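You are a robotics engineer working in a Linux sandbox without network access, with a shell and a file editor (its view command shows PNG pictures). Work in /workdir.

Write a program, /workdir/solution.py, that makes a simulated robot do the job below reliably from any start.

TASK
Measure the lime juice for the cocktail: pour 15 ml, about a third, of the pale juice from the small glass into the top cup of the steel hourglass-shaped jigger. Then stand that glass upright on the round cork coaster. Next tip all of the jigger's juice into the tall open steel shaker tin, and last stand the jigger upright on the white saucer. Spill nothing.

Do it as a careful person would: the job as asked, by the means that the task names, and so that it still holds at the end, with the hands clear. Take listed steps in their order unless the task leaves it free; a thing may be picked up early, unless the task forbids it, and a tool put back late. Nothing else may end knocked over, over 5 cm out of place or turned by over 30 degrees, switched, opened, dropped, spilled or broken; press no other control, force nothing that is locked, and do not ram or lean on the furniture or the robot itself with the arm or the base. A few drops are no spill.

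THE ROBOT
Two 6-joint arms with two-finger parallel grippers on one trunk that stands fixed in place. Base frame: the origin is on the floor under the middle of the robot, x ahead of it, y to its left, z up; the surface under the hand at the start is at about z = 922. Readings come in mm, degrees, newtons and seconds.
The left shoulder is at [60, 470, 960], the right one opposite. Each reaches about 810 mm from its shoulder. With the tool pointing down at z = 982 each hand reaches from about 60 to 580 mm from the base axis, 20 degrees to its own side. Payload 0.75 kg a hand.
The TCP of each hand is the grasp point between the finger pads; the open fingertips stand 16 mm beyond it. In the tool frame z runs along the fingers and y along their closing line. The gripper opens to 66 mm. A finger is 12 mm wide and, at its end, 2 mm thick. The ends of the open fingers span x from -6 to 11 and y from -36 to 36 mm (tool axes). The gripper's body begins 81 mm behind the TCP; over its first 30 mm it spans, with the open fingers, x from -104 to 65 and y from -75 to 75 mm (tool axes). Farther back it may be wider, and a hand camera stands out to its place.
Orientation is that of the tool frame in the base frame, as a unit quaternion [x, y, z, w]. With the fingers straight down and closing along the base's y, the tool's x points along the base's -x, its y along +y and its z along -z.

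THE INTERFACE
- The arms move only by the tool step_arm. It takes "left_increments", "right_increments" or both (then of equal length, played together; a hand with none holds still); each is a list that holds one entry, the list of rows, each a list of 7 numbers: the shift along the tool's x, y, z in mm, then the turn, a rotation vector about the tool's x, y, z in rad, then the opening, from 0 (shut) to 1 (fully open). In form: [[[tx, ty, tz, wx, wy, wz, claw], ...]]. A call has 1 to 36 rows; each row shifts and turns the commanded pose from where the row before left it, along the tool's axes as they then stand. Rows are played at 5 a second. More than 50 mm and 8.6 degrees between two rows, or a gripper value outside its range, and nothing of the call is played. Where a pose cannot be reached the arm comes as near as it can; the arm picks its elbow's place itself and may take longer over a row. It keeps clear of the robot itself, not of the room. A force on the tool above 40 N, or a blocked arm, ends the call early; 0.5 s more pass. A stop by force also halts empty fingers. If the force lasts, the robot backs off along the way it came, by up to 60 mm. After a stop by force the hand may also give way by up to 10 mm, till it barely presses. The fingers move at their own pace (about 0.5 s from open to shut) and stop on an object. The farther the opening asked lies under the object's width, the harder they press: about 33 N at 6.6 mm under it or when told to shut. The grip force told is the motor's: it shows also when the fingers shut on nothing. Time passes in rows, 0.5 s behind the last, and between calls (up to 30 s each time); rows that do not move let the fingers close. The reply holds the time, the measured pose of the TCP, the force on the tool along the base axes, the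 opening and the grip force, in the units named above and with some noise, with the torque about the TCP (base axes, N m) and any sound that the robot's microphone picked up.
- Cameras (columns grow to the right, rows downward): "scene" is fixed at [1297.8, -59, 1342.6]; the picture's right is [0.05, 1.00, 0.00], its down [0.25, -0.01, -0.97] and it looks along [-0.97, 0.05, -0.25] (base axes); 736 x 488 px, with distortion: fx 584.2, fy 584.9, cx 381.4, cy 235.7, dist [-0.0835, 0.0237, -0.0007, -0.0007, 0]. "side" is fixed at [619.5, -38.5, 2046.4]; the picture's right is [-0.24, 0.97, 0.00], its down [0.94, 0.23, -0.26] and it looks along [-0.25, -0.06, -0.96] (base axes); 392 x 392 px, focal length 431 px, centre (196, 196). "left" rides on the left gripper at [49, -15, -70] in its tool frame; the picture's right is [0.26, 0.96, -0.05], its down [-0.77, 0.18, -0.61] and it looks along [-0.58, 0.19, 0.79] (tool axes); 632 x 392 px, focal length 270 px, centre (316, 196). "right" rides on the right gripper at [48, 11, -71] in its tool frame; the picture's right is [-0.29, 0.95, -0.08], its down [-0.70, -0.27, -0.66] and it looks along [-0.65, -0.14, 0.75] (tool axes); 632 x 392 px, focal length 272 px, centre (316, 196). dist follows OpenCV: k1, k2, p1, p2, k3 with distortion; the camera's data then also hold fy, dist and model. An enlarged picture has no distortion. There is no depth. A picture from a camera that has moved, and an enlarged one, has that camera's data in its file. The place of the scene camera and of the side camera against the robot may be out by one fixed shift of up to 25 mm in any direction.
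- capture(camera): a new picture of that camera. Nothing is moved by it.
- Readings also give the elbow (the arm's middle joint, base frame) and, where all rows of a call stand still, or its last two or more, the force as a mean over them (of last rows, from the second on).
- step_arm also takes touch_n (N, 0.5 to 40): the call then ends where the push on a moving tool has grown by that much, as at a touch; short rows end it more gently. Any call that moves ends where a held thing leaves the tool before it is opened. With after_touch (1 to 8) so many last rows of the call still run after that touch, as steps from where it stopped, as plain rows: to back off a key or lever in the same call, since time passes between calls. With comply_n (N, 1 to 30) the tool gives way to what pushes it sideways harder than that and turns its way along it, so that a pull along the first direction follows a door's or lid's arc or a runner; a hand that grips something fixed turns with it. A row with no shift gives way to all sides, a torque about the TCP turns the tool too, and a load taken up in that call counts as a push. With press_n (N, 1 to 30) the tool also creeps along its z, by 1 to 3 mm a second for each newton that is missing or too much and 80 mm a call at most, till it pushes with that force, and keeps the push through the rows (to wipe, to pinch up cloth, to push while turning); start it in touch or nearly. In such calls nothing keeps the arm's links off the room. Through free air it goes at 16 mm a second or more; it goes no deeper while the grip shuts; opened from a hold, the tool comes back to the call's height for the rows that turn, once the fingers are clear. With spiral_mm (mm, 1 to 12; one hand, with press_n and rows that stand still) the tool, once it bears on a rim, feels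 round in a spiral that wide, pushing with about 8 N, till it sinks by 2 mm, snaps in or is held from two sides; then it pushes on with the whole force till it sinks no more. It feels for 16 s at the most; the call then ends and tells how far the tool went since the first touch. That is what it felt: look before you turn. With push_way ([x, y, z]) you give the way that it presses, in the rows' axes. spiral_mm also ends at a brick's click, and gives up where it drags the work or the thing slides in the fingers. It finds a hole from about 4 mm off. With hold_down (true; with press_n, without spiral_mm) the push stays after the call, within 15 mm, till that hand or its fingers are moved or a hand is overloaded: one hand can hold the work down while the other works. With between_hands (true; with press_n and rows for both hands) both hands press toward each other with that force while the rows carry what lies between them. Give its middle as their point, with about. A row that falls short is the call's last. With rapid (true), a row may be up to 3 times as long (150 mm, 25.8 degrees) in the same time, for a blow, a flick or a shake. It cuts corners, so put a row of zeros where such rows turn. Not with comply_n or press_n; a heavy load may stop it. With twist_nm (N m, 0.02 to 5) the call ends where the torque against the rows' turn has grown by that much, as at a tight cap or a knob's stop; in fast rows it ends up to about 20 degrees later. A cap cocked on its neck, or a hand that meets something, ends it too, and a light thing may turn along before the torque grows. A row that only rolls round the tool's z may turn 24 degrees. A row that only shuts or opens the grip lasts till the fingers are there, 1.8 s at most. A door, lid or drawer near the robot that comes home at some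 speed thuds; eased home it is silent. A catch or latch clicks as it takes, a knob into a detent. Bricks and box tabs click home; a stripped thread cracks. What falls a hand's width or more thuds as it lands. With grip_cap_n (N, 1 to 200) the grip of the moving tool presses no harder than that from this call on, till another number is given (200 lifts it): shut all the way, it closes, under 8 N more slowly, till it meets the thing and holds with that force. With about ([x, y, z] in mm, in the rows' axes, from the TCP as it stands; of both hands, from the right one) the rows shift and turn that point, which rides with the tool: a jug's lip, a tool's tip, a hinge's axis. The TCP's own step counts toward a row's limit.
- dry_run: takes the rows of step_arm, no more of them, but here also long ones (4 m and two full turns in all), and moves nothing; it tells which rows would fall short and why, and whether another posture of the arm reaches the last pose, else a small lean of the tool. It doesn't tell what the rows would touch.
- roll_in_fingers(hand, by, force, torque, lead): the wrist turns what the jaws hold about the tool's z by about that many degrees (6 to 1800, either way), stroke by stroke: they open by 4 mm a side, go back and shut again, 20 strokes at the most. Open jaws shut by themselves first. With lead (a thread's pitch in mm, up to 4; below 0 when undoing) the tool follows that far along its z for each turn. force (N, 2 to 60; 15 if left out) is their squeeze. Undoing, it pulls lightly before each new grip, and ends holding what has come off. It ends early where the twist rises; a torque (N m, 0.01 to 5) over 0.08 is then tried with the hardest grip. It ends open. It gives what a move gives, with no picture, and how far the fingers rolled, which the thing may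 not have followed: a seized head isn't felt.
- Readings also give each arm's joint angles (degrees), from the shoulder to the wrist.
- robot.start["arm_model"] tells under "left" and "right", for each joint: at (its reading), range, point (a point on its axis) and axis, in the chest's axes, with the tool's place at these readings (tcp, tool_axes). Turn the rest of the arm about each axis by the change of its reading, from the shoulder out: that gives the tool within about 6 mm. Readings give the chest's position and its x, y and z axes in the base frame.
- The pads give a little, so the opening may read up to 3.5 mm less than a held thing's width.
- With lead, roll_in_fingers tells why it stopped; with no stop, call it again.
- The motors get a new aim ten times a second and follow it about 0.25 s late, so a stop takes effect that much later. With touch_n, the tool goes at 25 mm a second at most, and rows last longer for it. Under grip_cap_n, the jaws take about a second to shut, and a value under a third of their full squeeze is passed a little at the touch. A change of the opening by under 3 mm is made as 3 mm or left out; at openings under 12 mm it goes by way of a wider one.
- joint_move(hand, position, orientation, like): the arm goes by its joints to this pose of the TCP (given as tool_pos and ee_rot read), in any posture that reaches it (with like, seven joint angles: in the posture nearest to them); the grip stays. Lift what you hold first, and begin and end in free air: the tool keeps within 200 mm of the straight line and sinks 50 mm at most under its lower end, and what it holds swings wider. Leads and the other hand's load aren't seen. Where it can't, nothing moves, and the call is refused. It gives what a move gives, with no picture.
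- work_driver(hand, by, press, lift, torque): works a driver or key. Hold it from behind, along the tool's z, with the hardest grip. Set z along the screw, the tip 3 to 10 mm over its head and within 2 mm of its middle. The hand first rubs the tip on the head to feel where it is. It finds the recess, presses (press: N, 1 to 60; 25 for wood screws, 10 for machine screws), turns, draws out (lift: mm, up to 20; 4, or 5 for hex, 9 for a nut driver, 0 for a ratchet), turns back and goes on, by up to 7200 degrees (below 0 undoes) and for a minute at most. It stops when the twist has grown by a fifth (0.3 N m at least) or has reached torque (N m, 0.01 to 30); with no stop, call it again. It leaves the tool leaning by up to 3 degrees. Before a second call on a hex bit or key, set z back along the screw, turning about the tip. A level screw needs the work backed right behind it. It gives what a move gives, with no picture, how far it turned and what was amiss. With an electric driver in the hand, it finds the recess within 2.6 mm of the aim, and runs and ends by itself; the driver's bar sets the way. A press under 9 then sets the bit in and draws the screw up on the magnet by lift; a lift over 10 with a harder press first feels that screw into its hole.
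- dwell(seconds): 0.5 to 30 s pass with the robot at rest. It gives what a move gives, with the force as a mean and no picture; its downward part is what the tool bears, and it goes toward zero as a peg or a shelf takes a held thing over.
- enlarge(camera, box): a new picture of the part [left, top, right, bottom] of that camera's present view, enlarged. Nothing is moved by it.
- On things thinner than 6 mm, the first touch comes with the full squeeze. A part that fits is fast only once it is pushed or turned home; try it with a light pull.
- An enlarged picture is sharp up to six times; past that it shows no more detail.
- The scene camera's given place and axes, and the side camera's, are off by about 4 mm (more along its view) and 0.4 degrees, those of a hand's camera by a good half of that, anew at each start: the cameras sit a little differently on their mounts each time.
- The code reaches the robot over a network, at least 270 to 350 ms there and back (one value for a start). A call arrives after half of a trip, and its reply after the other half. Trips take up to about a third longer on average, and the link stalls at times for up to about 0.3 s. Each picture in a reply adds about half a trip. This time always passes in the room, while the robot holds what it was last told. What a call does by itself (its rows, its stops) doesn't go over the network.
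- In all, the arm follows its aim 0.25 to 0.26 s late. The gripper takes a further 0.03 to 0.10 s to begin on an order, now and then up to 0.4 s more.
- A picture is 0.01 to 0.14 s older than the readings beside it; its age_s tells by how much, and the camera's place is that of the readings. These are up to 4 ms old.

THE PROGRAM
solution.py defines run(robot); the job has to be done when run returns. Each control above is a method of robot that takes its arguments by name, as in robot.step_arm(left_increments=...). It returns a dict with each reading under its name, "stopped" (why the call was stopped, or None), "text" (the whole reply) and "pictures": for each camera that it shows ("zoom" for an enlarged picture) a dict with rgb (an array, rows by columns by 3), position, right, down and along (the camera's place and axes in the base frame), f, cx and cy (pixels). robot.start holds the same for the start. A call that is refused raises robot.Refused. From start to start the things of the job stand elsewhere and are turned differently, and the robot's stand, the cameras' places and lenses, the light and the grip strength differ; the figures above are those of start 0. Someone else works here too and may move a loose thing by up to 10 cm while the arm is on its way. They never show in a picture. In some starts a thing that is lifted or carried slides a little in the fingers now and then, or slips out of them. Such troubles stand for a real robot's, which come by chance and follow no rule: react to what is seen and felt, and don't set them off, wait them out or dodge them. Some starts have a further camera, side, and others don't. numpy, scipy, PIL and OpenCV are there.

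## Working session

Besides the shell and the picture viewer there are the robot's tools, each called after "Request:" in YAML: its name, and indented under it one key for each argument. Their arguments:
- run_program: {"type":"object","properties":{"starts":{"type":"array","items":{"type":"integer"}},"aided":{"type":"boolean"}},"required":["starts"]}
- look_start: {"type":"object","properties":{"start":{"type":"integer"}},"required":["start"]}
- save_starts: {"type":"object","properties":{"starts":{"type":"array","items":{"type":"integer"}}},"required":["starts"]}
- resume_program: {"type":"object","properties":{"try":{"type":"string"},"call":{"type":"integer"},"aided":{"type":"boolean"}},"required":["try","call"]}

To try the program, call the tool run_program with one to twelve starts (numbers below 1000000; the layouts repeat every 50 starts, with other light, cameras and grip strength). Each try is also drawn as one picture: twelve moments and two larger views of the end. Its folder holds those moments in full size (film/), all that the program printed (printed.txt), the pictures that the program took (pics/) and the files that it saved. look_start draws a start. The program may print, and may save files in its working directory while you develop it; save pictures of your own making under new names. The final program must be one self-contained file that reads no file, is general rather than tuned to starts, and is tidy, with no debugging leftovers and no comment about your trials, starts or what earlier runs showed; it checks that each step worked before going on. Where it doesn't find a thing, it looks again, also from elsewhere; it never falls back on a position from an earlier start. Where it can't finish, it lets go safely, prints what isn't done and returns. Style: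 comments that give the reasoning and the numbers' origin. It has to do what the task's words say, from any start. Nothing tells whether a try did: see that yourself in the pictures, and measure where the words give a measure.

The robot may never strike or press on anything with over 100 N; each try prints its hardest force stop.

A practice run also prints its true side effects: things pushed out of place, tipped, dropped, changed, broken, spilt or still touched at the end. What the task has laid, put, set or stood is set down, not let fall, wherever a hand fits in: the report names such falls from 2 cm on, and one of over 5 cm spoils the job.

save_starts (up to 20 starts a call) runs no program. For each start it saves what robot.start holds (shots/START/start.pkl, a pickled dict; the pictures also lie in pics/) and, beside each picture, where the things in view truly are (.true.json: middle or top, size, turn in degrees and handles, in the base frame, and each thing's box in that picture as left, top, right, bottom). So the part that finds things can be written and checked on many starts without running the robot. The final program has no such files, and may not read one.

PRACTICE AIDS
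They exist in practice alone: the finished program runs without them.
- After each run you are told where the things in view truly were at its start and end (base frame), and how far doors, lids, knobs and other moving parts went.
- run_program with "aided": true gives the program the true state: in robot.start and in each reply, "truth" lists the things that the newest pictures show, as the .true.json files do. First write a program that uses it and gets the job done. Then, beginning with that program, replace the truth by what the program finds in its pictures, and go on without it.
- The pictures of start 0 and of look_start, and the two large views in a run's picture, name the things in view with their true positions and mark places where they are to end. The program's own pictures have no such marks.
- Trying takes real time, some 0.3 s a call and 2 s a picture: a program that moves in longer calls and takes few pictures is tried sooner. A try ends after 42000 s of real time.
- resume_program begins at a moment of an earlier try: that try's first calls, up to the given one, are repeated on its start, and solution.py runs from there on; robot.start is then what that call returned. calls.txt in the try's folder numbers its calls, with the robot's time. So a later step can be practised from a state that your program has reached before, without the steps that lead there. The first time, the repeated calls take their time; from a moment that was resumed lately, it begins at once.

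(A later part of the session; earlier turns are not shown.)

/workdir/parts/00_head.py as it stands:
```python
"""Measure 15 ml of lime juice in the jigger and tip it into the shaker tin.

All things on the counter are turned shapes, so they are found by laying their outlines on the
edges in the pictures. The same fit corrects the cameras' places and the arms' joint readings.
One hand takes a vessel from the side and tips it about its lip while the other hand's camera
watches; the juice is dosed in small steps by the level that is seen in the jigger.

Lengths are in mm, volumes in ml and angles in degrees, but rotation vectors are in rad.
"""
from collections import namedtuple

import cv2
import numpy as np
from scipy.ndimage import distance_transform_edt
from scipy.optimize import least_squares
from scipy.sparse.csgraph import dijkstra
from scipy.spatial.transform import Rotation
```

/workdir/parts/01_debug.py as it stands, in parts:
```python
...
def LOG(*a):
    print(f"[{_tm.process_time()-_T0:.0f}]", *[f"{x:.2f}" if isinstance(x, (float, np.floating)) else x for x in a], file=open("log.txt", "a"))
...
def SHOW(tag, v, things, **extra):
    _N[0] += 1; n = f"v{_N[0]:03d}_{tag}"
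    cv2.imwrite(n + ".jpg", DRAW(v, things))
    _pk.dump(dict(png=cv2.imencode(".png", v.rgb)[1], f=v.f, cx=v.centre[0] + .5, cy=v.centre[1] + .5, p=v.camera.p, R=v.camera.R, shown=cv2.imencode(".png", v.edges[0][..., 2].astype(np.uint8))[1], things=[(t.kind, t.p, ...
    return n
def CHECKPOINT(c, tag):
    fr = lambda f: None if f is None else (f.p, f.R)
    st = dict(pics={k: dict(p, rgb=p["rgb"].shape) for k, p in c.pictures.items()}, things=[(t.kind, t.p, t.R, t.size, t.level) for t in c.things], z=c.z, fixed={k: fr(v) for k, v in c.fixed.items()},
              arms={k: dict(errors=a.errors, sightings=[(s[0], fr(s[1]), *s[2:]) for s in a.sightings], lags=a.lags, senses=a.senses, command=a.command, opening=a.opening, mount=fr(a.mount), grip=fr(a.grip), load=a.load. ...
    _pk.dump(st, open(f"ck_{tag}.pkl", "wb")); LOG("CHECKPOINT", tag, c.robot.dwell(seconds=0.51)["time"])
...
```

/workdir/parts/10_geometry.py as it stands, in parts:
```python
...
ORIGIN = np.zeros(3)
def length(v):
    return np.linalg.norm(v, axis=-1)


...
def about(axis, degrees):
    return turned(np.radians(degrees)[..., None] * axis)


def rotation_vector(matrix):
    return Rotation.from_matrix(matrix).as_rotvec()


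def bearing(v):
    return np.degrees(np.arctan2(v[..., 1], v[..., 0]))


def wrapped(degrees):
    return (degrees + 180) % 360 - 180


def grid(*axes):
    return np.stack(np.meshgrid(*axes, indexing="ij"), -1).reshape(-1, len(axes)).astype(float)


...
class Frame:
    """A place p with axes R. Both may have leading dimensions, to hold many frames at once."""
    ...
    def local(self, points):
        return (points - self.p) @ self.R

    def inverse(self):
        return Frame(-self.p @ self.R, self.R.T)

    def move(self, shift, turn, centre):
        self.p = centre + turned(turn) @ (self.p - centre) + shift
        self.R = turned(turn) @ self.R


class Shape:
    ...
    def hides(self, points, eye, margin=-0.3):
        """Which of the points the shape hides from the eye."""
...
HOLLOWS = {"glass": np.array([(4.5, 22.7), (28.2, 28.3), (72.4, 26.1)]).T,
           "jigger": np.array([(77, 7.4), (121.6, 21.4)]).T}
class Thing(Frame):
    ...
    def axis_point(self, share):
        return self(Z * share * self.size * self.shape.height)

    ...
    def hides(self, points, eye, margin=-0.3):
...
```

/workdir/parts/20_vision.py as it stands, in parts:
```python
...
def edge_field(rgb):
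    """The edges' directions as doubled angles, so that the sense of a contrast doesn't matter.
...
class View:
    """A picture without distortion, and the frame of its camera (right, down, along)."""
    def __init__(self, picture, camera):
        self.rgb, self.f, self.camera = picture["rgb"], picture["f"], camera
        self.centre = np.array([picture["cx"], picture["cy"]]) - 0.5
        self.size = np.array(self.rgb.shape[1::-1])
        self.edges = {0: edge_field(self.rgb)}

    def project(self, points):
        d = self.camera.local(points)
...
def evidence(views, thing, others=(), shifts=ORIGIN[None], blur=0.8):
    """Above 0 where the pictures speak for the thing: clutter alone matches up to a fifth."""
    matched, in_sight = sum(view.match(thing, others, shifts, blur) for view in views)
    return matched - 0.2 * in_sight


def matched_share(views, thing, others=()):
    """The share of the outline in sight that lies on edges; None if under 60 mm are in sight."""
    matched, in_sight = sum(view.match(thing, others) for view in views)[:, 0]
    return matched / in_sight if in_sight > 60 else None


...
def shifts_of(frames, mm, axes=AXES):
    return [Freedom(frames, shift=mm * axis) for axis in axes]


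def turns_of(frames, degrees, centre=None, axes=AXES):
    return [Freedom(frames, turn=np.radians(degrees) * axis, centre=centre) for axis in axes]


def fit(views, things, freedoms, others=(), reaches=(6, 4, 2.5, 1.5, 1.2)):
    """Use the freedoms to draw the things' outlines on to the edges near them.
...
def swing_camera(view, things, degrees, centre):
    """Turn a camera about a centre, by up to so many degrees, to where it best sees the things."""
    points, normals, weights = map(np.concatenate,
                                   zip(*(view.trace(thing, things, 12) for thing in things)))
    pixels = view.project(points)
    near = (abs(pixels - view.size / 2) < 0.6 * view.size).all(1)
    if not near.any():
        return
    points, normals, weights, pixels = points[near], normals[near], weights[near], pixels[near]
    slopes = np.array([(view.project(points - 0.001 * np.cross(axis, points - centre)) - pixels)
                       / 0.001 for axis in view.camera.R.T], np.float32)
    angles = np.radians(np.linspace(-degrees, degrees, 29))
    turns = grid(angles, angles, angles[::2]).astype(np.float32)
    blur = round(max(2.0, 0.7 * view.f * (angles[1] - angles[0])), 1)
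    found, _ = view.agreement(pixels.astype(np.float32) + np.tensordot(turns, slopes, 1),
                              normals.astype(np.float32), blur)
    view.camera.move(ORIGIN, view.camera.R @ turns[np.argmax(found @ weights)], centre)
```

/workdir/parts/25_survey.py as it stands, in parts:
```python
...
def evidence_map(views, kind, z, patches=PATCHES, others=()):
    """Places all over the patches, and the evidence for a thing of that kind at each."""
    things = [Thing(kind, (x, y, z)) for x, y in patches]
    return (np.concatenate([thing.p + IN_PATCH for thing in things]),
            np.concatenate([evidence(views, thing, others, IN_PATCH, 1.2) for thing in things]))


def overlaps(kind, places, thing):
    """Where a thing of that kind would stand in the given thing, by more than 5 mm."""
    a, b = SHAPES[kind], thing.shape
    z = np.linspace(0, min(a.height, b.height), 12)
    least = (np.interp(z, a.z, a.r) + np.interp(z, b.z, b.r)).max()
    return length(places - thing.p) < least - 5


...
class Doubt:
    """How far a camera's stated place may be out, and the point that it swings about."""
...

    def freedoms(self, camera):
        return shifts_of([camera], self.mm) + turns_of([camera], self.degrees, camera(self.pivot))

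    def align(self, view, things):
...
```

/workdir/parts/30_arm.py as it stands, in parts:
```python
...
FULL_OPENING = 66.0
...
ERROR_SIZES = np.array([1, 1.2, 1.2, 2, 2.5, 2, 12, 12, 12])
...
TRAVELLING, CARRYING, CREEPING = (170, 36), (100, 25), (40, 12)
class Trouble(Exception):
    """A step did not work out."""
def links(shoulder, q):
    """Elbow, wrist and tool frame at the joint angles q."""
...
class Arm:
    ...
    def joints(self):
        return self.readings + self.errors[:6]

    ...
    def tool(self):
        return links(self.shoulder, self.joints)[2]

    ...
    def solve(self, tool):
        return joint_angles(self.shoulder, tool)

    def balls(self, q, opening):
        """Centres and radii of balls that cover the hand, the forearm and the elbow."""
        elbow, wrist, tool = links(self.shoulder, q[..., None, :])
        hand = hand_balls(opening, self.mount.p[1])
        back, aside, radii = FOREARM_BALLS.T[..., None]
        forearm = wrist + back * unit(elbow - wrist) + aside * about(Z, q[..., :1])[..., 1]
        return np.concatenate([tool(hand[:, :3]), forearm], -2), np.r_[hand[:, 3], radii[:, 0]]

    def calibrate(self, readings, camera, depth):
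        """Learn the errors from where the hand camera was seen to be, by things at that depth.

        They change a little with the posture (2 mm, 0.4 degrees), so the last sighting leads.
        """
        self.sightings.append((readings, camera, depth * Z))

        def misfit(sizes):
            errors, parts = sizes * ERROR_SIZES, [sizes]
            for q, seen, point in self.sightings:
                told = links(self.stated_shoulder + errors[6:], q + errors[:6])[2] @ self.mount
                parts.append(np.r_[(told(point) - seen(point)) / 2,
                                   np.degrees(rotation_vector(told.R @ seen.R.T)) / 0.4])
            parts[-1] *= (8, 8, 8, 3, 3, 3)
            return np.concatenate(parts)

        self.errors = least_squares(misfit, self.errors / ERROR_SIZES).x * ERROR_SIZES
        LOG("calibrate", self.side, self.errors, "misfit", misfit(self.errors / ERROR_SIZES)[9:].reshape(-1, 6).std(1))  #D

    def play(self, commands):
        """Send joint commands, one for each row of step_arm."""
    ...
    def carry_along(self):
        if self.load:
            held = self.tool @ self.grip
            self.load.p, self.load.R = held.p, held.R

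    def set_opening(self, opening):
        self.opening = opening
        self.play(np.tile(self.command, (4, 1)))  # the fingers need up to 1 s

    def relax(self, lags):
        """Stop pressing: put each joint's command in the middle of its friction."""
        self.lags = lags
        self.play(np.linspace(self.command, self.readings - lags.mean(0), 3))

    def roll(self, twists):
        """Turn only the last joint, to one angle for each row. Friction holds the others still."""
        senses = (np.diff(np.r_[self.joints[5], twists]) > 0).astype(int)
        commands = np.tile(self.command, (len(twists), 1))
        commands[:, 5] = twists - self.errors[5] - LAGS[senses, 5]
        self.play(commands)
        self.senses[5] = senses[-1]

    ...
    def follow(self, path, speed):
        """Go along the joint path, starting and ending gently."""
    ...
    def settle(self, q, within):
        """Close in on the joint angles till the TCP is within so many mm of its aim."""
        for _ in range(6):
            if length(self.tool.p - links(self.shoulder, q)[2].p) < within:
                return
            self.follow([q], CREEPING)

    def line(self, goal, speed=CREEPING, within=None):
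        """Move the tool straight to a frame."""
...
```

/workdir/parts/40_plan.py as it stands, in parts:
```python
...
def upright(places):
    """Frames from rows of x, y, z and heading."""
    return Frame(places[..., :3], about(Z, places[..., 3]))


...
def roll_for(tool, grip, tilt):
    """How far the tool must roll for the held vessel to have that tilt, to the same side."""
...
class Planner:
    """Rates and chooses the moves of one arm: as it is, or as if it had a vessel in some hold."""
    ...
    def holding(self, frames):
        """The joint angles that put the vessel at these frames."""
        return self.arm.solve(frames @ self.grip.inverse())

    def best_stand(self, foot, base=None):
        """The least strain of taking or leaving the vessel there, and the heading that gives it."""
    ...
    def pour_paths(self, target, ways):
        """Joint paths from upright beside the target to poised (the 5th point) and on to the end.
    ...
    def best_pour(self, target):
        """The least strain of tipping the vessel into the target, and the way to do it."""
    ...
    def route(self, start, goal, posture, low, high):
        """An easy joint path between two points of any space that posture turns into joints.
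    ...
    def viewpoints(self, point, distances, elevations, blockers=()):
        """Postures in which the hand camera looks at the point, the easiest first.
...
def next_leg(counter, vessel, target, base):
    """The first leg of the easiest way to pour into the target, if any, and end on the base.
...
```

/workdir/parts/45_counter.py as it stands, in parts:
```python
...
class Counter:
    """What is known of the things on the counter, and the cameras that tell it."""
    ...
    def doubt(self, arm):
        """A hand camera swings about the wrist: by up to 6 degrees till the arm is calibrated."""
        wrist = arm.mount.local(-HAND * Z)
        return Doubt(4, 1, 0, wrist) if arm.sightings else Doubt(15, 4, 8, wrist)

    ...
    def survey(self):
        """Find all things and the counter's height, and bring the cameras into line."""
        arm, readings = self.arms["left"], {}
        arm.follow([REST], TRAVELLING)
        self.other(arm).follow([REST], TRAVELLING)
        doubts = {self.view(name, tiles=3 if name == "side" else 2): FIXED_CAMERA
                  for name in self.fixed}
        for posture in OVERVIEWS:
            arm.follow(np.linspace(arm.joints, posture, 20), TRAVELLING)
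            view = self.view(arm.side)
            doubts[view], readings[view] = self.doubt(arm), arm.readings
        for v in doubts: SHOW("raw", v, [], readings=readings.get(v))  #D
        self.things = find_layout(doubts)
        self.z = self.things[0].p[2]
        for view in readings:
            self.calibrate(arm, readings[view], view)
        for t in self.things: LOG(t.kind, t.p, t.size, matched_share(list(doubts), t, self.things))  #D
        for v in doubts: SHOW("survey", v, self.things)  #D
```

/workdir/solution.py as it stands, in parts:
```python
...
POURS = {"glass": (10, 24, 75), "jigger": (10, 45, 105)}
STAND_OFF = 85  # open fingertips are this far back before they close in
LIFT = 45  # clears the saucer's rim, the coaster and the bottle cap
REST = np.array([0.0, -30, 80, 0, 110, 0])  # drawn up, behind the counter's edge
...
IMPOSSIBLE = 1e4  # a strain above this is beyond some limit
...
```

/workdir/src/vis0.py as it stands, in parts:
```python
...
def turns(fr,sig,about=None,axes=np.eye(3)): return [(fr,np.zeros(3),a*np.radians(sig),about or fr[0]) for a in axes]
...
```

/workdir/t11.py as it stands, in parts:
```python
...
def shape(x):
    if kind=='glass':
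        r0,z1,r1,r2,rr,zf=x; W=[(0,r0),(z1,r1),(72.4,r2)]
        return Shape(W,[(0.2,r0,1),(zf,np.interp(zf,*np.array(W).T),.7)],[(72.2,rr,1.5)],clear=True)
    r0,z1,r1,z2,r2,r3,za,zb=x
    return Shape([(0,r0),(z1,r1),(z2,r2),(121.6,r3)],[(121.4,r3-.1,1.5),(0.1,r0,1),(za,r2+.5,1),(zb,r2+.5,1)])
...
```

View /workdir/pics/m.jpg

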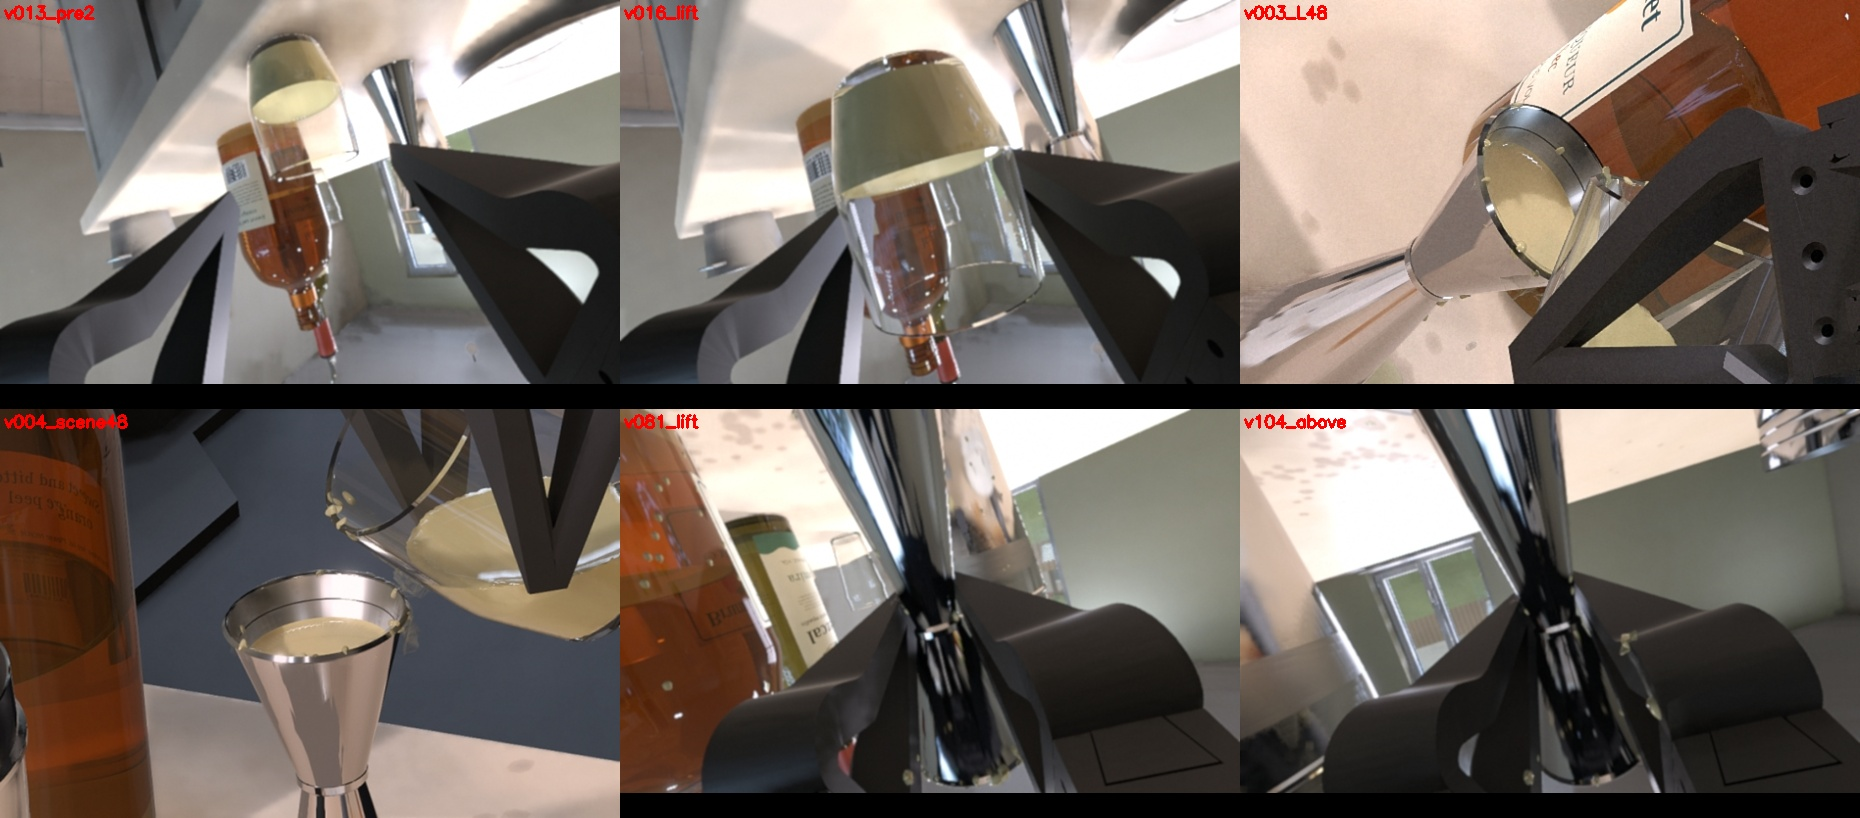

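View /workdir/pics/m1.jpg

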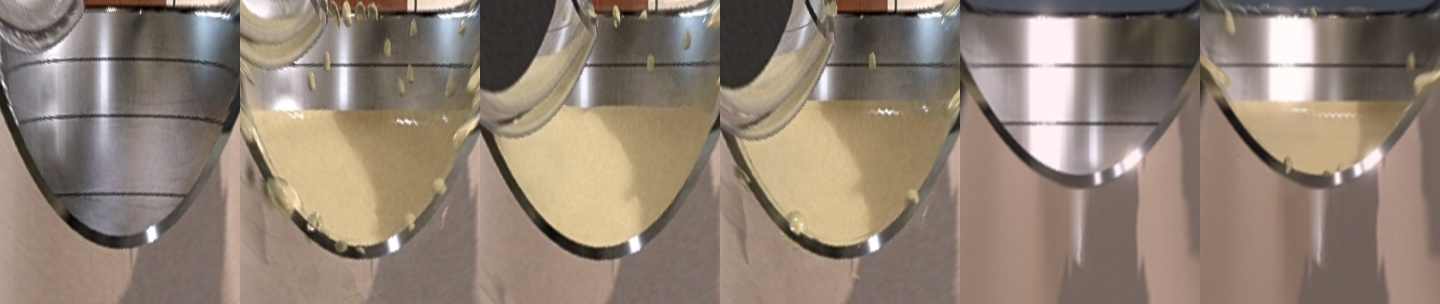

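```bash
cd /workdir && python3 - <<'E'
p='parts/20_vision.py'; t=open(p).read()
t=t.replace('''        self.edges = {0: edge_field(self.rgb)}

    def project''','''        self.edges, self.reduced = {0: edge_field(self.rgb)}, {1: self}

    def coarse(self, point):
        """The view at about 1.2 mm a pixel near the point, which suits a search in 3 mm steps."""
        k = 2 ** (np.clip(np.round(2 * np.log2(length(point - self.camera.p) / 1.2 / self.f)),
                          -4, 0) / 2)
        if k not in self.reduced:
            rgb, shown = (cv2.resize(image, None, fx=k, fy=k, interpolation=cv2.INTER_AREA)
                          for image in (self.rgb, self.edges[0][..., 2]))
            cx, cy = k * (self.centre + 0.5)
            self.reduced[k] = View(dict(rgb=rgb, f=k * self.f, cx=cx, cy=cy), self.camera)
            self.reduced[k].edges[0] *= shown[..., None]
        return self.reduced[k]

    def project''')
t=t.replace('''    view.camera.move(ORIGIN, view.camera.R @ turns[np.argmax(found @ weights)], centre)''','''    scores = found @ weights * (1 - 0.2 * (length(turns) / angles[-1]) ** 2)  # small is likelier
    view.camera.move(ORIGIN, view.camera.R @ turns[scores.argmax()], centre)''')
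open(p,'w').write(t)

p='parts/45_counter.py'; t=open(p).read()
t=t.replace('Doubt(4, 1, 0, wrist)','Doubt(4, 1, 2.5, wrist)')
t=t.replace('''        self.z = self.things[0].p[2]
''','''        self.z = self.things[0].p[2]
        read_glass(list(doubts), self["glass"], self.things)
''')
t+='''

    def track(self, views, thing):
        """Seek a thing that doesn't show where it was. True if it is found elsewhere."""
        views = [view.coarse(thing.p) for view in views]
        others = [other for other in self.things if other is not thing]
        if (matched_share(views, thing, others) or 1) > 0.42:
            return False
        steps = np.arange(-120, 121, 60)  # it may have been moved by 100 mm
        places, found = evidence_map(views, thing.kind, thing.p[2],
                                     thing.p[:2] + grid(steps, steps), others)
        for other in self.standing:
            if other is not thing and abs(other.p[2] - thing.p[2]) < SEAT / 2:
                found[overlaps(thing.kind, places, other)] = -np.inf
        gain = found.max() - max(evidence(views, thing, others, blur=1.2)[0], 0)
        LOG("  track", thing.kind, matched_share(views, thing, others), "gain", gain, places[found.argmax()] - thing.p)  #D
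        if gain > 25:
            thing.p = places[found.argmax()]
        return gain > 25

    def track_load(self, views, arm):
        """Follow the load if it has slid between the pads, or swung about them."""
        load, (up, across, ahead) = arm.load, arm.tool.R.T
        views = [view.coarse(load.p) for view in views]
        slides = grid(np.arange(-20, 21, 2), np.arange(-12, 13, 2))
        swings, found = np.arange(-24, 25, 3), []
        for swing in swings:
            trial = copy(load)
            trial.move(ORIGIN, np.radians(swing) * across, arm.tool.p)
            found.append(evidence(views, trial, self.standing, slides @ (up, ahead), 1.2)
                         - 0.5 * (abs(swing) + length(slides)))  # small slips are likelier
        i, j = np.unravel_index(np.argmax(found), np.shape(found))
        LOG("  load", swings[i], slides[j], np.max(found), found[8][len(slides) // 2])  #D
        load.move(slides[j] @ (up, ahead), np.radians(swings[i]) * across, arm.tool.p)

    def align(self, arm, view):
        """Bring a hand camera, and the load with it, into line with the standing things."""
        told = arm.tool @ arm.mount
        view.camera.place(told)
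        self.doubt(arm).align(view, self.standing)
        if arm.load:
            arm.load.place(view.camera @ arm.mount.inverse() @ arm.grip)

    def look(self, arms=(), subject=None):
        """Bring all up to date with these hands' cameras and the fixed ones; gives the views."""
        subjects = [(thing.axis_point(0.7), 170) for thing in ([subject] if subject else self.things)]
        hands = {arm: self.view(arm.side) for arm in arms}
        views = [self.view(name, subjects, 1 if subject else 2) for name in self.fixed]
        views = [view for view in views if view] + list(hands.values())
        for _ in range(2):
            for arm, view in hands.items():
                self.align(arm, view)
            if not any([self.track(views, thing) for thing in self.standing]):
                break
        freedoms = [f for thing in self.standing for f in shifts_of([thing], 2, (X, Y))]
        for arm, view in hands.items():
            freedoms += self.doubt(arm).freedoms(view.camera, arm.load)
            if arm.load:
                self.track_load([view], arm)
                freedoms += shifts_of([arm.load], 1.5) + turns_of([arm.load], 1.5, arm.tool.p)
        fit(views, self.things, freedoms, self.things)
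        for arm, view in hands.items():
            was = arm.tool  #D
            arm.calibrate(arm.readings, view.camera, length(subject.p - view.camera.p))
            LOG("look", arm.side, subject.kind, "tool", arm.tool.p - was.p, np.degrees(rotation_vector(arm.tool.R @ was.R.T)), "subject", subject.p, np.array([matched_share([v.coarse(subject.p)], subject, self.things) or -1 for v in views]))  #D
            if arm.load:
                arm.grip = arm.mount @ view.camera.inverse() @ arm.load
                arm.carry_along()
                LOG("  grip", arm.grip.inverse().p, np.degrees(np.arcsin(arm.grip.R[1:, 2])), "tilt", arm.load.tilt, np.array([matched_share([v.coarse(arm.load.p)], arm.load, self.things) or -1 for v in views]))  #D
        LOG("  shown", [SHOW("look", v, self.things) for v in views][0]); TRUTH(self)  #D
        return views

    def shows(self, views, thing):
        """Whether the views show the thing where it is thought to be."""
        return evidence([view.coarse(thing.p) for view in views], thing, self.things)[0] > 15
'''
open(p,'w').write(t)

p='parts/25_survey.py'; t=open(p).read()
t=t.replace('''    def freedoms(self, camera):
        return shifts_of([camera], self.mm) + turns_of([camera], self.degrees, camera(self.pivot))
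''','''    def freedoms(self, camera, load=None):
        frames = [camera, load] if load else [camera]
        return shifts_of(frames, self.mm) + turns_of(frames, self.degrees, camera(self.pivot))
''')
open(p,'w').write(t)

p='parts/10_geometry.py'; t=open(p).read()
t=t.replace('''    def move(self, shift, turn, centre):''','''    def place(self, other):
        self.p, self.R = other.p, other.R

    def move(self, shift, turn, centre):''')
open(p,'w').write(t)
p='parts/30_arm.py'; t=open(p).read()
t=t.replace('''            held = self.tool @ self.grip
            self.load.p, self.load.R = held.p, held.R
''','''            self.load.place(self.tool @ self.grip)
''')
t=t.replace('''        LOG("calibrate", self.side, self.errors, "misfit", misfit(self.errors / ERROR_SIZES)[9:].reshape(-1, 6).std(1))  #D
''','''        LOG("  errors", self.errors, "last misfit", misfit(self.errors / ERROR_SIZES)[-6:] / (4, 4, 4, 7.5, 7.5, 7.5))  #D
''')
open(p,'w').write(t)
p='parts/00_head.py'; t=open(p).read()
t=t.replace('from collections import namedtuple\n','from collections import namedtuple\nfrom copy import copy\n')
t=t.replace('''One hand takes a vessel from the side and tips it about its lip while the other hand's camera
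watches; the juice is dosed in small steps by the level that is seen in the jigger.
''','''One hand takes a vessel from the side and tips it by a roll of the wrist. The juice is dosed in a
short dash that is reckoned from its level in the glass, and the jigger is then read as a check.
''')
open(p,'w').write(t)
p='parts/01_debug.py'; t=open(p).read()
t+='''
_NAMES = {'glass': 'lime juice glass', 'jigger': 'jigger', 'tin': 'shaker tin', 'saucer': 'salt saucer', 'coaster': 'coaster'}
def TRUTH(c):
    if "truth" not in c.robot.start: return
    tr = c.robot.capture(camera="scene")["truth"]; out = []
    for k, n in _NAMES.items():
        for t in [t for t in tr if t["name"] == n][:1]:
            out += [k[:3], (c[k].axis_point(.5) - t["centre"]) if "centre" in t else (c[k].axis_point(1) - t["top"])]
    LOG("  mine-true", *out)
'''
open(p,'w').write(t)
E
cat > parts/42_juice.py <<'E'
# ---------------------------------------------------------------------------------------------
# The juice
# ---------------------------------------------------------------------------------------------

MEASURE = 15.0
# The heights of the lines engraved in the jigger's top cup and of its brim, and what they hold.
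JIGGER_LINES = np.array([(77, 0), (93.2, 5), (98.1, 7.5), (107.7, 15), (114.9, 22.5), (121, 30)]).T


def read_glass(views, glass, things):
    """Set the standing glass's level to the height at which a ring lies best on edges."""
    levels, found = np.arange(10, 45, 0.2), []
    for glass.level in levels:
        found.append(evidence(views, glass, things)[0])
    glass.level = levels[np.argmax(found)]
    LOG("glass level", glass.level, "ml", volume_in(glass, glass.level), "peak", max(found) - np.median(found), "size", glass.size * 100)  #D


def slices_of(glass):
    """Heights and radii of thin slices of the glass's hollow, and the ml in each per mm²."""
    z = np.linspace(*HOLLOWS["glass"][0, [0, -1]], 400)
    return z, np.interp(z, *HOLLOWS["glass"]), (z[1] - z[0]) * glass.size ** 3 / 1000


def volume_in(glass, level):
    z, r, scale = slices_of(glass)
    return np.interp(level, z, np.cumsum(np.pi * r ** 2) * scale)


def level_of(glass, volume):
    z, r, scale = slices_of(glass)
    return np.interp(volume, np.cumsum(np.pi * r ** 2) * scale, z)


def brim_tilt(glass, volume):
    """The tilt at which that much juice just reaches the glass's lip."""
    z, r, scale = slices_of(glass)
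    tilts = np.arange(89, 20, -1)
    # The level plane through the lip cuts each slice at this share of its radius.
    cut = np.clip((r[-1] - (z[-1] - z) / np.tan(np.radians(tilts))[:, None]) / r, -1, 1)
    held = (r ** 2 * (np.arccos(cut) - cut * np.sqrt(1 - cut ** 2))).sum(1) * scale
    return np.interp(volume, held, tilts)


def dash_tilts(glass, volume, wanted):
    """The tilts, one for each row, that pour the wanted ml out of that volume.

    A slow trickle creeps back under the glass and splashes, so the juice goes in one short dash.
    As over a round weir, the flow grows with the square of the tilt beyond the brim.
    """
    start = brim_tilt(glass, volume) - 7
    peak = brim_tilt(glass, volume - wanted) + 2.0 * np.sqrt(wanted)
    return start + (peak - start) * np.array([0, 0.3, 0.65, 1, 1, 0.65, 0.3, 0])


def read_jigger(views, jigger, things):
    """The ml in the jigger, by where steel meets yellow on its far wall; None if that's not seen."""
    z, best = np.arange(82, 121, 0.2), (0.15, None)
    for view in views:
        eye = jigger.local(view.camera.p) / jigger.size
        across = about(Z, bearing(-eye) + np.arange(-60, 61, 2))[:, :, 0]
        wall = np.interp(z, *HOLLOWS["jigger"])[:, None, None] * across + z[:, None, None] * Z
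        at_rim = wall + (eye - wall) * (jigger.shape.height - wall[..., 2:]) / (eye - wall)[..., 2:]
        points = jigger(wall * jigger.size)
        pixels = view.project(points)
        seen = (length(at_rim[..., :2]) < 20.8) & (view.read(view.edges[0], pixels)[..., 2] > 0.5)
        for thing in things:
            if thing is not jigger:
                seen &= ~thing.hides(points.reshape(-1, 3), view.camera.p, 2).reshape(seen.shape)
        yellow = np.log(view.read(view.rgb, pixels) + 20.0) @ (0.3, 0.7, -1)
        # Compare the colours 1 mm under and over each height.
        steps = np.array([np.median(step[ok]) if ok.sum() > 12 else 0 for step, ok
                          in zip(yellow[:-10] - yellow[10:], seen[:-10] & seen[10:])])
        steps = np.convolve(steps, np.ones(9) / 9, "same")
        LOG("  jigger step", steps.max(), z[steps.argmax() + 5], "seen from", z[seen.sum(1) > 12][:1])  #D
        if steps.max() > best[0]:
            best = steps.max(), np.interp(z[steps.argmax() + 5], *JIGGER_LINES) * jigger.size ** 3
    return best[1]
E
cat > parts/60_job.py <<'E'
# ---------------------------------------------------------------------------------------------
# The job
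# ---------------------------------------------------------------------------------------------

ATTEMPTS = 6  # at each of the two vessels


def raised(frame, mm):
    return Frame(frame.p + mm * Z, frame.R)


def backed(tool, mm):
    return tool @ Frame(-mm * Z)


class Job:
    def __init__(self, robot):
        self.robot, self.counter = robot, Counter(robot)
        self.to_do = ["measure 15 ml into the jigger", "stand the glass on the coaster",
                      "tip the jigger into the tin", "stand the jigger on the saucer"]
        self.reaching = None  # the arm whose open fingers are round a vessel

    def travel(self, arm, q):
        """Take an empty hand to a posture, round whatever is in the way."""
        if abs(q - arm.joints).max() > 3:
            path = Planner(self.counter, arm).route(arm.joints, q, lambda joints: joints,
                                                    (-40, -40, -40, -60, -40, -60),
                                                    (40, 10, 30, 60, 40, 60))
            arm.follow(path, TRAVELLING)

    def carry(self, arm, frame):
        """Take the held vessel to a frame, upright all the way."""
        planner, heading = Planner(self.counter, arm), bearing(arm.load.R[:, 0])
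        goal = np.r_[frame.p, heading + wrapped(bearing(frame.R[:, 0]) - heading)]
        arm.follow(planner.route(np.r_[arm.load.p, heading], goal,
                                 lambda places: planner.holding(upright(places)),
                                 (-150, -150, 0, -50), (150, 150, 250, 50)), CARRYING)

    def look_over(self, arm, thing, choice=0):
        """Look down at a thing from a safe height; a later choice is another place."""
        postures = Planner(self.counter, arm).viewpoints(thing.axis_point(0.5), (300, 380, 480),
                                                         (55, 45, 65, 35))
        self.travel(arm, postures[min(8 * choice, len(postures) - 1)])
        return self.counter.look([arm], thing)

    def confirm(self, arms, thing, within):
        """Make sure that the thing is in sight and within so many mm of where it was."""
        was = thing.p
        views = self.counter.look(arms, thing)
        if not self.counter.shows(views, thing):
            raise Trouble(f"the {thing.kind} is not to be seen")
        if length(thing.p - was) > within:
            raise Trouble(f"the {thing.kind} has been moved")
        return views

    def take(self, arm, vessel, hold):
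        """Close in on the vessel by sight, grip it and lift it."""
        if not arm.sightings:
            self.look_over(arm, vessel)
        planner = Planner(self.counter, arm, vessel, hold)
        strain, heading = planner.best_stand(vessel.p)
        if strain > IMPOSSIBLE:
            raise Trouble(f"the {arm.side} hand has no room at the {vessel.kind}")

        def gripping():
            return Frame(vessel.p, about(Z, heading)) @ planner.grip.inverse()

        self.travel(arm, arm.solve(backed(gripping(), STAND_OFF)))
        self.confirm([arm], vessel, 15)
        # The open fingers clear the glass by 4 mm a side, so look again just short of it.
        self.reaching = arm
        arm.line(backed(gripping(), 48), within=2.5)
        views = self.confirm([arm], vessel, 10)
        if vessel.level:
            read_glass(views, vessel, self.counter.things)
        arm.line(backed(gripping(), 40), within=2.5)
        arm.line(gripping(), within=1.5)
        arm.set_opening(hold.width + 3)  # a short last stroke doesn't jolt it
        arm.set_opening(0)
        LOG("width", arm.width, hold.width * vessel.size)  #D
        if abs(arm.width - hold.width * vessel.size) > 5:
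            raise Trouble(f"the fingers have missed the {vessel.kind}")
        arm.load, arm.grip, self.reaching = vessel, planner.grip, None
        arm.line(raised(arm.tool, LIFT), within=8)
        if not self.counter.shows(self.counter.look([arm], vessel), vessel):
            raise Trouble(f"the {vessel.kind} is not to be seen in the hand")

    def put(self, arm, base, foot):
        """Stand the held vessel on the base, or on the counter if a foot is given."""
        vessel, spot = arm.load, foot is not None

        def seat():
            return foot if spot else base.p + SEAT * Z

        strain, heading = Planner(self.counter, arm).best_stand(seat(), base)
        if strain > IMPOSSIBLE:
            raise Trouble(f"the {arm.side} hand has no room to set the {vessel.kind} down")

        def seated():
            return Frame(seat(), about(Z, heading)) @ arm.grip.inverse()

        self.carry(arm, raised(seated() @ arm.grip, LIFT))
        for height, within in ((14, 15), (7, 10)):
            if spot:
                self.counter.look([arm], vessel)
            else:
                self.confirm([arm], base, within)
            arm.line(raised(seated(), height), within=2)
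        arm.lower()
        LOG("lowered", vessel.p - seat(), vessel.tilt); TRUTH(self.counter)  #D
        if abs(vessel.p[2] - seat()[2]) > 7:
            arm.line(raised(arm.tool, LIFT))
            raise Trouble(f"the {vessel.kind} has not come to rest at the right height")
        vessel.place(Frame((*vessel.p[:2], seat()[2])))
        arm.load, self.reaching = None, arm
        self.withdraw()
        self.confirm([arm], vessel, 15)

    def withdraw(self):
        """Open the fingers that are round a vessel and draw them back."""
        arm = self.reaching
        if arm:
            arm.set_opening(FULL_OPENING)
            self.reaching = None
            arm.line(backed(raised(arm.tool, 4), STAND_OFF))

    def post_watcher(self, arm, target, path):
        """Bring the other hand's camera to where it sees the target's mouth past the arm's path."""
        watcher = self.counter.other(arm)
        planner = Planner(self.counter, watcher)
        centres, radii = arm.balls(path[[0, 4, -1]], arm.width)
        planner.other += list(zip(centres[1:].reshape(-1, 3), np.tile(radii, 2)))[1::2]
        load = (links(arm.shoulder, path[4])[2] @ arm.grip)(np.outer((20, 55), Z))
        blockers = np.vstack([centres[1], load]), np.r_[radii, 30, 30]
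        self.travel(watcher, planner.viewpoints(target.axis_point(0.95), (180, 230, 290, 360, 450),
                                                (50, 40, 60, 70, 30), blockers)[0])
        return watcher

    def pour(self, arm, target):
        """Poise the held vessel's lip over the target by sight, pour, and right it again."""
        vessel = arm.load
        strain, way = Planner(self.counter, arm).best_pour(target)
        LOG("pour", strain, way)  #D
        if strain > IMPOSSIBLE:
            raise Trouble(f"the {arm.side} hand has no room over the {target.kind}")

        def path():
            return Planner(self.counter, arm).pour_paths(target, way[None])[0][0]

        self.carry(arm, raised(links(arm.shoulder, path()[0])[2] @ arm.grip, 10))
        arms = [arm, self.post_watcher(arm, target, path())] if vessel.level else [arm]
        self.confirm(arms, target, 15)
        try:
            arm.follow(path()[:5], CREEPING)
            for _ in range(3):
                arm.settle(path()[4], 1.5)
                self.confirm(arms, target, 10)
                LOG("poised off", arm.tool.p - links(arm.shoulder, path()[4])[2].p)  #D
                if length(arm.tool.p - links(arm.shoulder, path()[4])[2].p) < target.shape.radius / 9:
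                    break
            CHECKPOINT(self.counter, vessel.kind)  #D
            if vessel.level:
                self.dose(arms, target)
            else:
                self.empty(arm, target)
        finally:
            arm.follow(path()[4::-1], CARRYING)
        for watcher in arms[1:]:
            self.travel(watcher, REST)

    def tip(self, arm, tilts):
        """Roll the held vessel through these tilts, one for each row."""
        arm.roll(arm.joints[5] + roll_for(arm.tool, arm.grip, np.asarray(tilts)))

    def dose(self, arms, jigger):
        """Pour the measure from the poised glass, read the jigger, and top it up if it is short."""
        glass, poured = arms[0].load, 0.0
        volume, poised = volume_in(glass, glass.level), glass.tilt
        for _ in range(3):
            tilts = dash_tilts(glass, volume - poured, MEASURE - poured)
            LOG("dash", volume - poured, "from", poised, tilts)  #D
            self.tip(arms[0], np.r_[np.linspace(poised, tilts[0], 5), [tilts[0]] * 4, tilts, poised])
            self.robot.dwell(seconds=2)  # till it has stopped sloshing
            poured = self.read(arms, jigger) or MEASURE
            LOG("POURED", poured)  #D
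            glass.level = level_of(glass, volume - poured)
            if poured > MEASURE - 2:
                break

    def read(self, arms, jigger):
        """The ml in the jigger, from close views of its cup."""
        views = [self.counter.view(name, [(jigger.axis_point(0.85), 45)])
                 for name in [*self.counter.fixed, arms[-1].side]]
        views = [view for view in views if view]
        for view in views:
            view.camera = copy(view.camera)
            fit([view], [jigger], shifts_of([view.camera], 2), self.counter.things, (5, 3, 2, 1))
            SHOW("read", view, self.counter.things)  #D
        return read_jigger(views, jigger, self.counter.things)

    def empty(self, arm, tin):
        """Tip the jigger past level: briskly, so that nothing creeps back along its side."""
        jigger = arm.load
        self.tip(arm, np.linspace(jigger.tilt, POURS["jigger"].last, 8)[[1, 2, 3, 4, 5, 6, 7, 7]])
        self.robot.dwell(seconds=2)
        self.counter.look([arm], tin)
        if jigger.tilt < 95:
            raise Trouble("the jigger has not been tipped far enough")

    def recover(self):
        """After a trouble, see what is still held and get the fingers clear of what is not."""
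        for arm in self.counter.arms.values():
            if arm.load and arm.width < 10:
                arm.load.place(Frame((*arm.load.axis_point(0.5)[:2], self.counter.z)))
                arm.load, self.reaching = None, arm
        self.withdraw()

    def serve(self, vessel, target, base):
        """Pour from the vessel into the target, then stand it on the base."""
        counter, leg, troubles = self.counter, None, 0
        while target or length(vessel.p - base.p) > 20 or vessel not in counter.standing:
            try:
                self.recover()
                if vessel in counter.standing:
                    counter.look()
                    leg = next_leg(counter, vessel, target, base)
                    self.travel(counter.other(leg.arm), REST)
                    self.take(leg.arm, vessel, leg.hold)
                if leg.pours and target:
                    self.pour(leg.arm, target)
                    target = None
                    self.to_do.pop(0)
                self.put(leg.arm, base, leg.foot)
            except Trouble as trouble:
                troubles += 1
                LOG("TROUBLE", trouble)  #D
                if troubles == ATTEMPTS:
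                    raise
                print(f"Trying again: {trouble}.")
        self.to_do.pop(0)

    def work(self):
        counter = self.counter
        counter.survey()
        self.serve(counter["glass"], counter["jigger"], counter["coaster"])
        read_glass(counter.look(subject=counter["glass"]), counter["glass"], counter.things)  #D
        self.serve(counter["jigger"], counter["tin"], counter["saucer"])
        for arm in counter.arms.values():
            self.travel(arm, REST)


def run(robot):
    job = Job(robot)
    try:
        job.work()
    except Trouble as trouble:
        print(f"Giving up: {trouble}.")
    print("Not done: " + "; ".join(job.to_do) + "." if job.to_do else "Done.")
E
python3 - <<'E'
p='/workdir/parts/30_arm.py'; t=open(p).read()
old=t[t.index('    def relax(self, lags):'):t.index('    def roll(self')]
t=t.replace(old,'')
t+='''

    def lower(self):
        """Let the load down till it stands, and stop pressing.

        Friction drowns the force, but the arm is soft (0.5 N a mm): it is enough to ask for 4 mm
        at a time, and to notice that three such steps together have not brought it down.
        """
        start, lag = self.tool, self.joints - self.command
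        lag += self.lags[1 - self.senses, range(6)] * 0
        lags, heights = self.lags.copy(), []
        down = self.solve(Frame(start.p - 10 * Z, start.R)) - self.joints
        senses = np.where(abs(down) > 0.2, down > 0, self.senses)
        for depth in range(4, 41, 4):
            q = self.solve(Frame(start.p - depth * Z, start.R))
            self.play(np.linspace(self.command, q - self.errors[:6] - lags[senses, range(6)], 3)[1:])
            heights.append(self.tool.p[2])
            if len(heights) > 3 and heights[-4] - heights[-1] < 3:
                break
        LOG("lower", np.array(heights) - start.p[2])  #D
        self.play(np.linspace(self.command, self.readings - lags.mean(0), 3))
'''
t=t.replace('''        start, lag = self.tool, self.joints - self.command
        lag += self.lags[1 - self.senses, range(6)] * 0
        lags, heights = self.lags.copy(), []
''','''        start, lags, heights = self.tool, self.lags, []
''')
open(p,'w').write(t)
E
python3 build.py
```

```text
1609 lines
```

Request:
run_program:
  starts: [22]
  aided: true

```text
start 22: the program crashed; ended at 289 s after 170 calls; force stops 0; side effects: jigger is still touched; something was spilt; picture: runs/017_start22/film.png
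truly, at the start (base frame, mm): lime juice glass middle [463.0, -117.0, 964.0], turned 177.0 degrees; jigger middle [443.0, 56.0, 989.0], turned -157.0 degrees; coaster top [405.0, 174.0, 934.0], turned -173.0 degrees; shaker tin middle [568.0, -221.0, 1011.0], turned -89.0 degrees; salt saucer top [579.0, 7.0, 934.0], turned 79.0 degrees; garnish board middle [401.0, 481.0, 951.0], turned 94.0 degrees; egg middle [452.0, 468.0, 964.0], turned -49.0 degrees; orange liqueur bottle middle [388.0, -276.0, 1037.0], turned 74.0 degrees; ice cube middle [388.0, -679.0, 1017.0], turned 150.0 degrees; ice cube middle [431.0, -666.0, 1017.0], turned 73.0 degrees; martini glass middle [487.0, 299.0, 1011.0], turned 21.0 degrees; ice cube middle [377.0, -723.0, 1017.0], turned -163.0 degrees; terracotta dish middle [522.0, 433.0, 964.0], turned 92.0 degrees; bottle cap middle [377.0, 279.0, 940.0], turned 107.0 degrees; ice cube middle [421.0, -710.0, 1017.0], turned 165.0 degrees; lime wheel middle [513.0, 595.0, 946.0], turned 117.0 degrees
truly, at the end (base frame, mm): lime juice glass middle [410.0, 171.0, 970.0], turned -173.0 degrees; jigger middle [492.0, -297.0, 1143.0], turned 92.0 degrees; coaster top [406.0, 173.0, 934.0], turned -173.0 degrees; shaker tin middle [568.0, -221.0, 1011.0], turned -89.0 degrees; salt saucer top [579.0, 7.0, 934.0], turned 79.0 degrees; mezcal bottle middle [594.0, -340.0, 1103.0], turned 121.0 degrees; bottle pourer middle [594.0, -340.0, 1301.0], turned 121.0 degrees; orange liqueur bottle middle [388.0, -276.0, 1037.0], turned 74.0 degrees; garnish board middle [401.0, 481.0, 951.0], turned 94.0 degrees; egg middle [452.0, 468.0, 964.0], turned -49.0 degrees; martini glass middle [487.0, 299.0, 1011.0], turned 21.0 degrees; saucer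 middle [579.0, 7.0, 938.0], turned 79.0 degrees; ice cube middle [431.0, -666.0, 1017.0], turned 73.0 degrees; bottle cap middle [377.0, 279.0, 940.0], turned 107.0 degrees; terracotta dish middle [522.0, 433.0, 964.0], turned 92.0 degrees; ice cube middle [388.0, -679.0, 1017.0], turned 150.0 degrees
Traceback (most recent call last):
  File "solution.py", line 1606, in run
    job.work()
    ~~~~~~~~^^
  File "solution.py", line 1598, in work
    self.serve(counter["jigger"], counter["tin"], counter["saucer"])
    ~~~~~~~~~~^^^^^^^^^^^^^^^^^^^^^^^^^^^^^^^^^^^^^^^^^^^^^^^^^^^^^^
  File "solution.py", line 1581, in serve
    self.pour(leg.arm, target)
    ~~~~~~~~~^^^^^^^^^^^^^^^^^
  File "solution.py", line 1516, in pour
    self.empty(arm, target)
    ~~~~~~~~~~^^^^^^^^^^^^^
  File "solution.py", line 1555, in empty
    self.tip(arm, np.linspace(jigger.tilt, POURS["jigger"].last, 8)[[1, 2, 3, 4, 5, 6, 7, 7]])
    ~~~~~~~~^^^^^^^^^^^^^^^^^^^^^^^^^^^^^^^^^^^^^^^^^^^^^^^^^^^^^^^^^^^^^^^^^^^^^^^^^^^^^^^^^^
  File "solution.py", line 1524, in tip
    arm.roll(arm.joints[5] + roll_for(arm.tool, arm.grip, np.asarray(tilts)))
    ~~~~~~~~^^^^^^^^^^^^^^^^^^^^^^^^^^^^^^^^^^^^^^^^^^^^^^^^^^^^^^^^^^^^^^^^^
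  File "solution.py", line 781, in roll
    self.play(commands)
    ~~~~~~~~~^^^^^^^^^^
  File "solution.py", line 760, in play
    self.reply = self.robot.step_arm(**{self.side + "_increments": [rows.round(6).tolist()]})
                 ~~~~~~~~~~~~~~~~~~~^^^^^^^^^^^^^^^^^^^^^^^^^^^^^^^^^^^^^^^^^^^^^^^^^^^^^^^^^
Refused: row 1 steps farther than a row can; nothing moved
```

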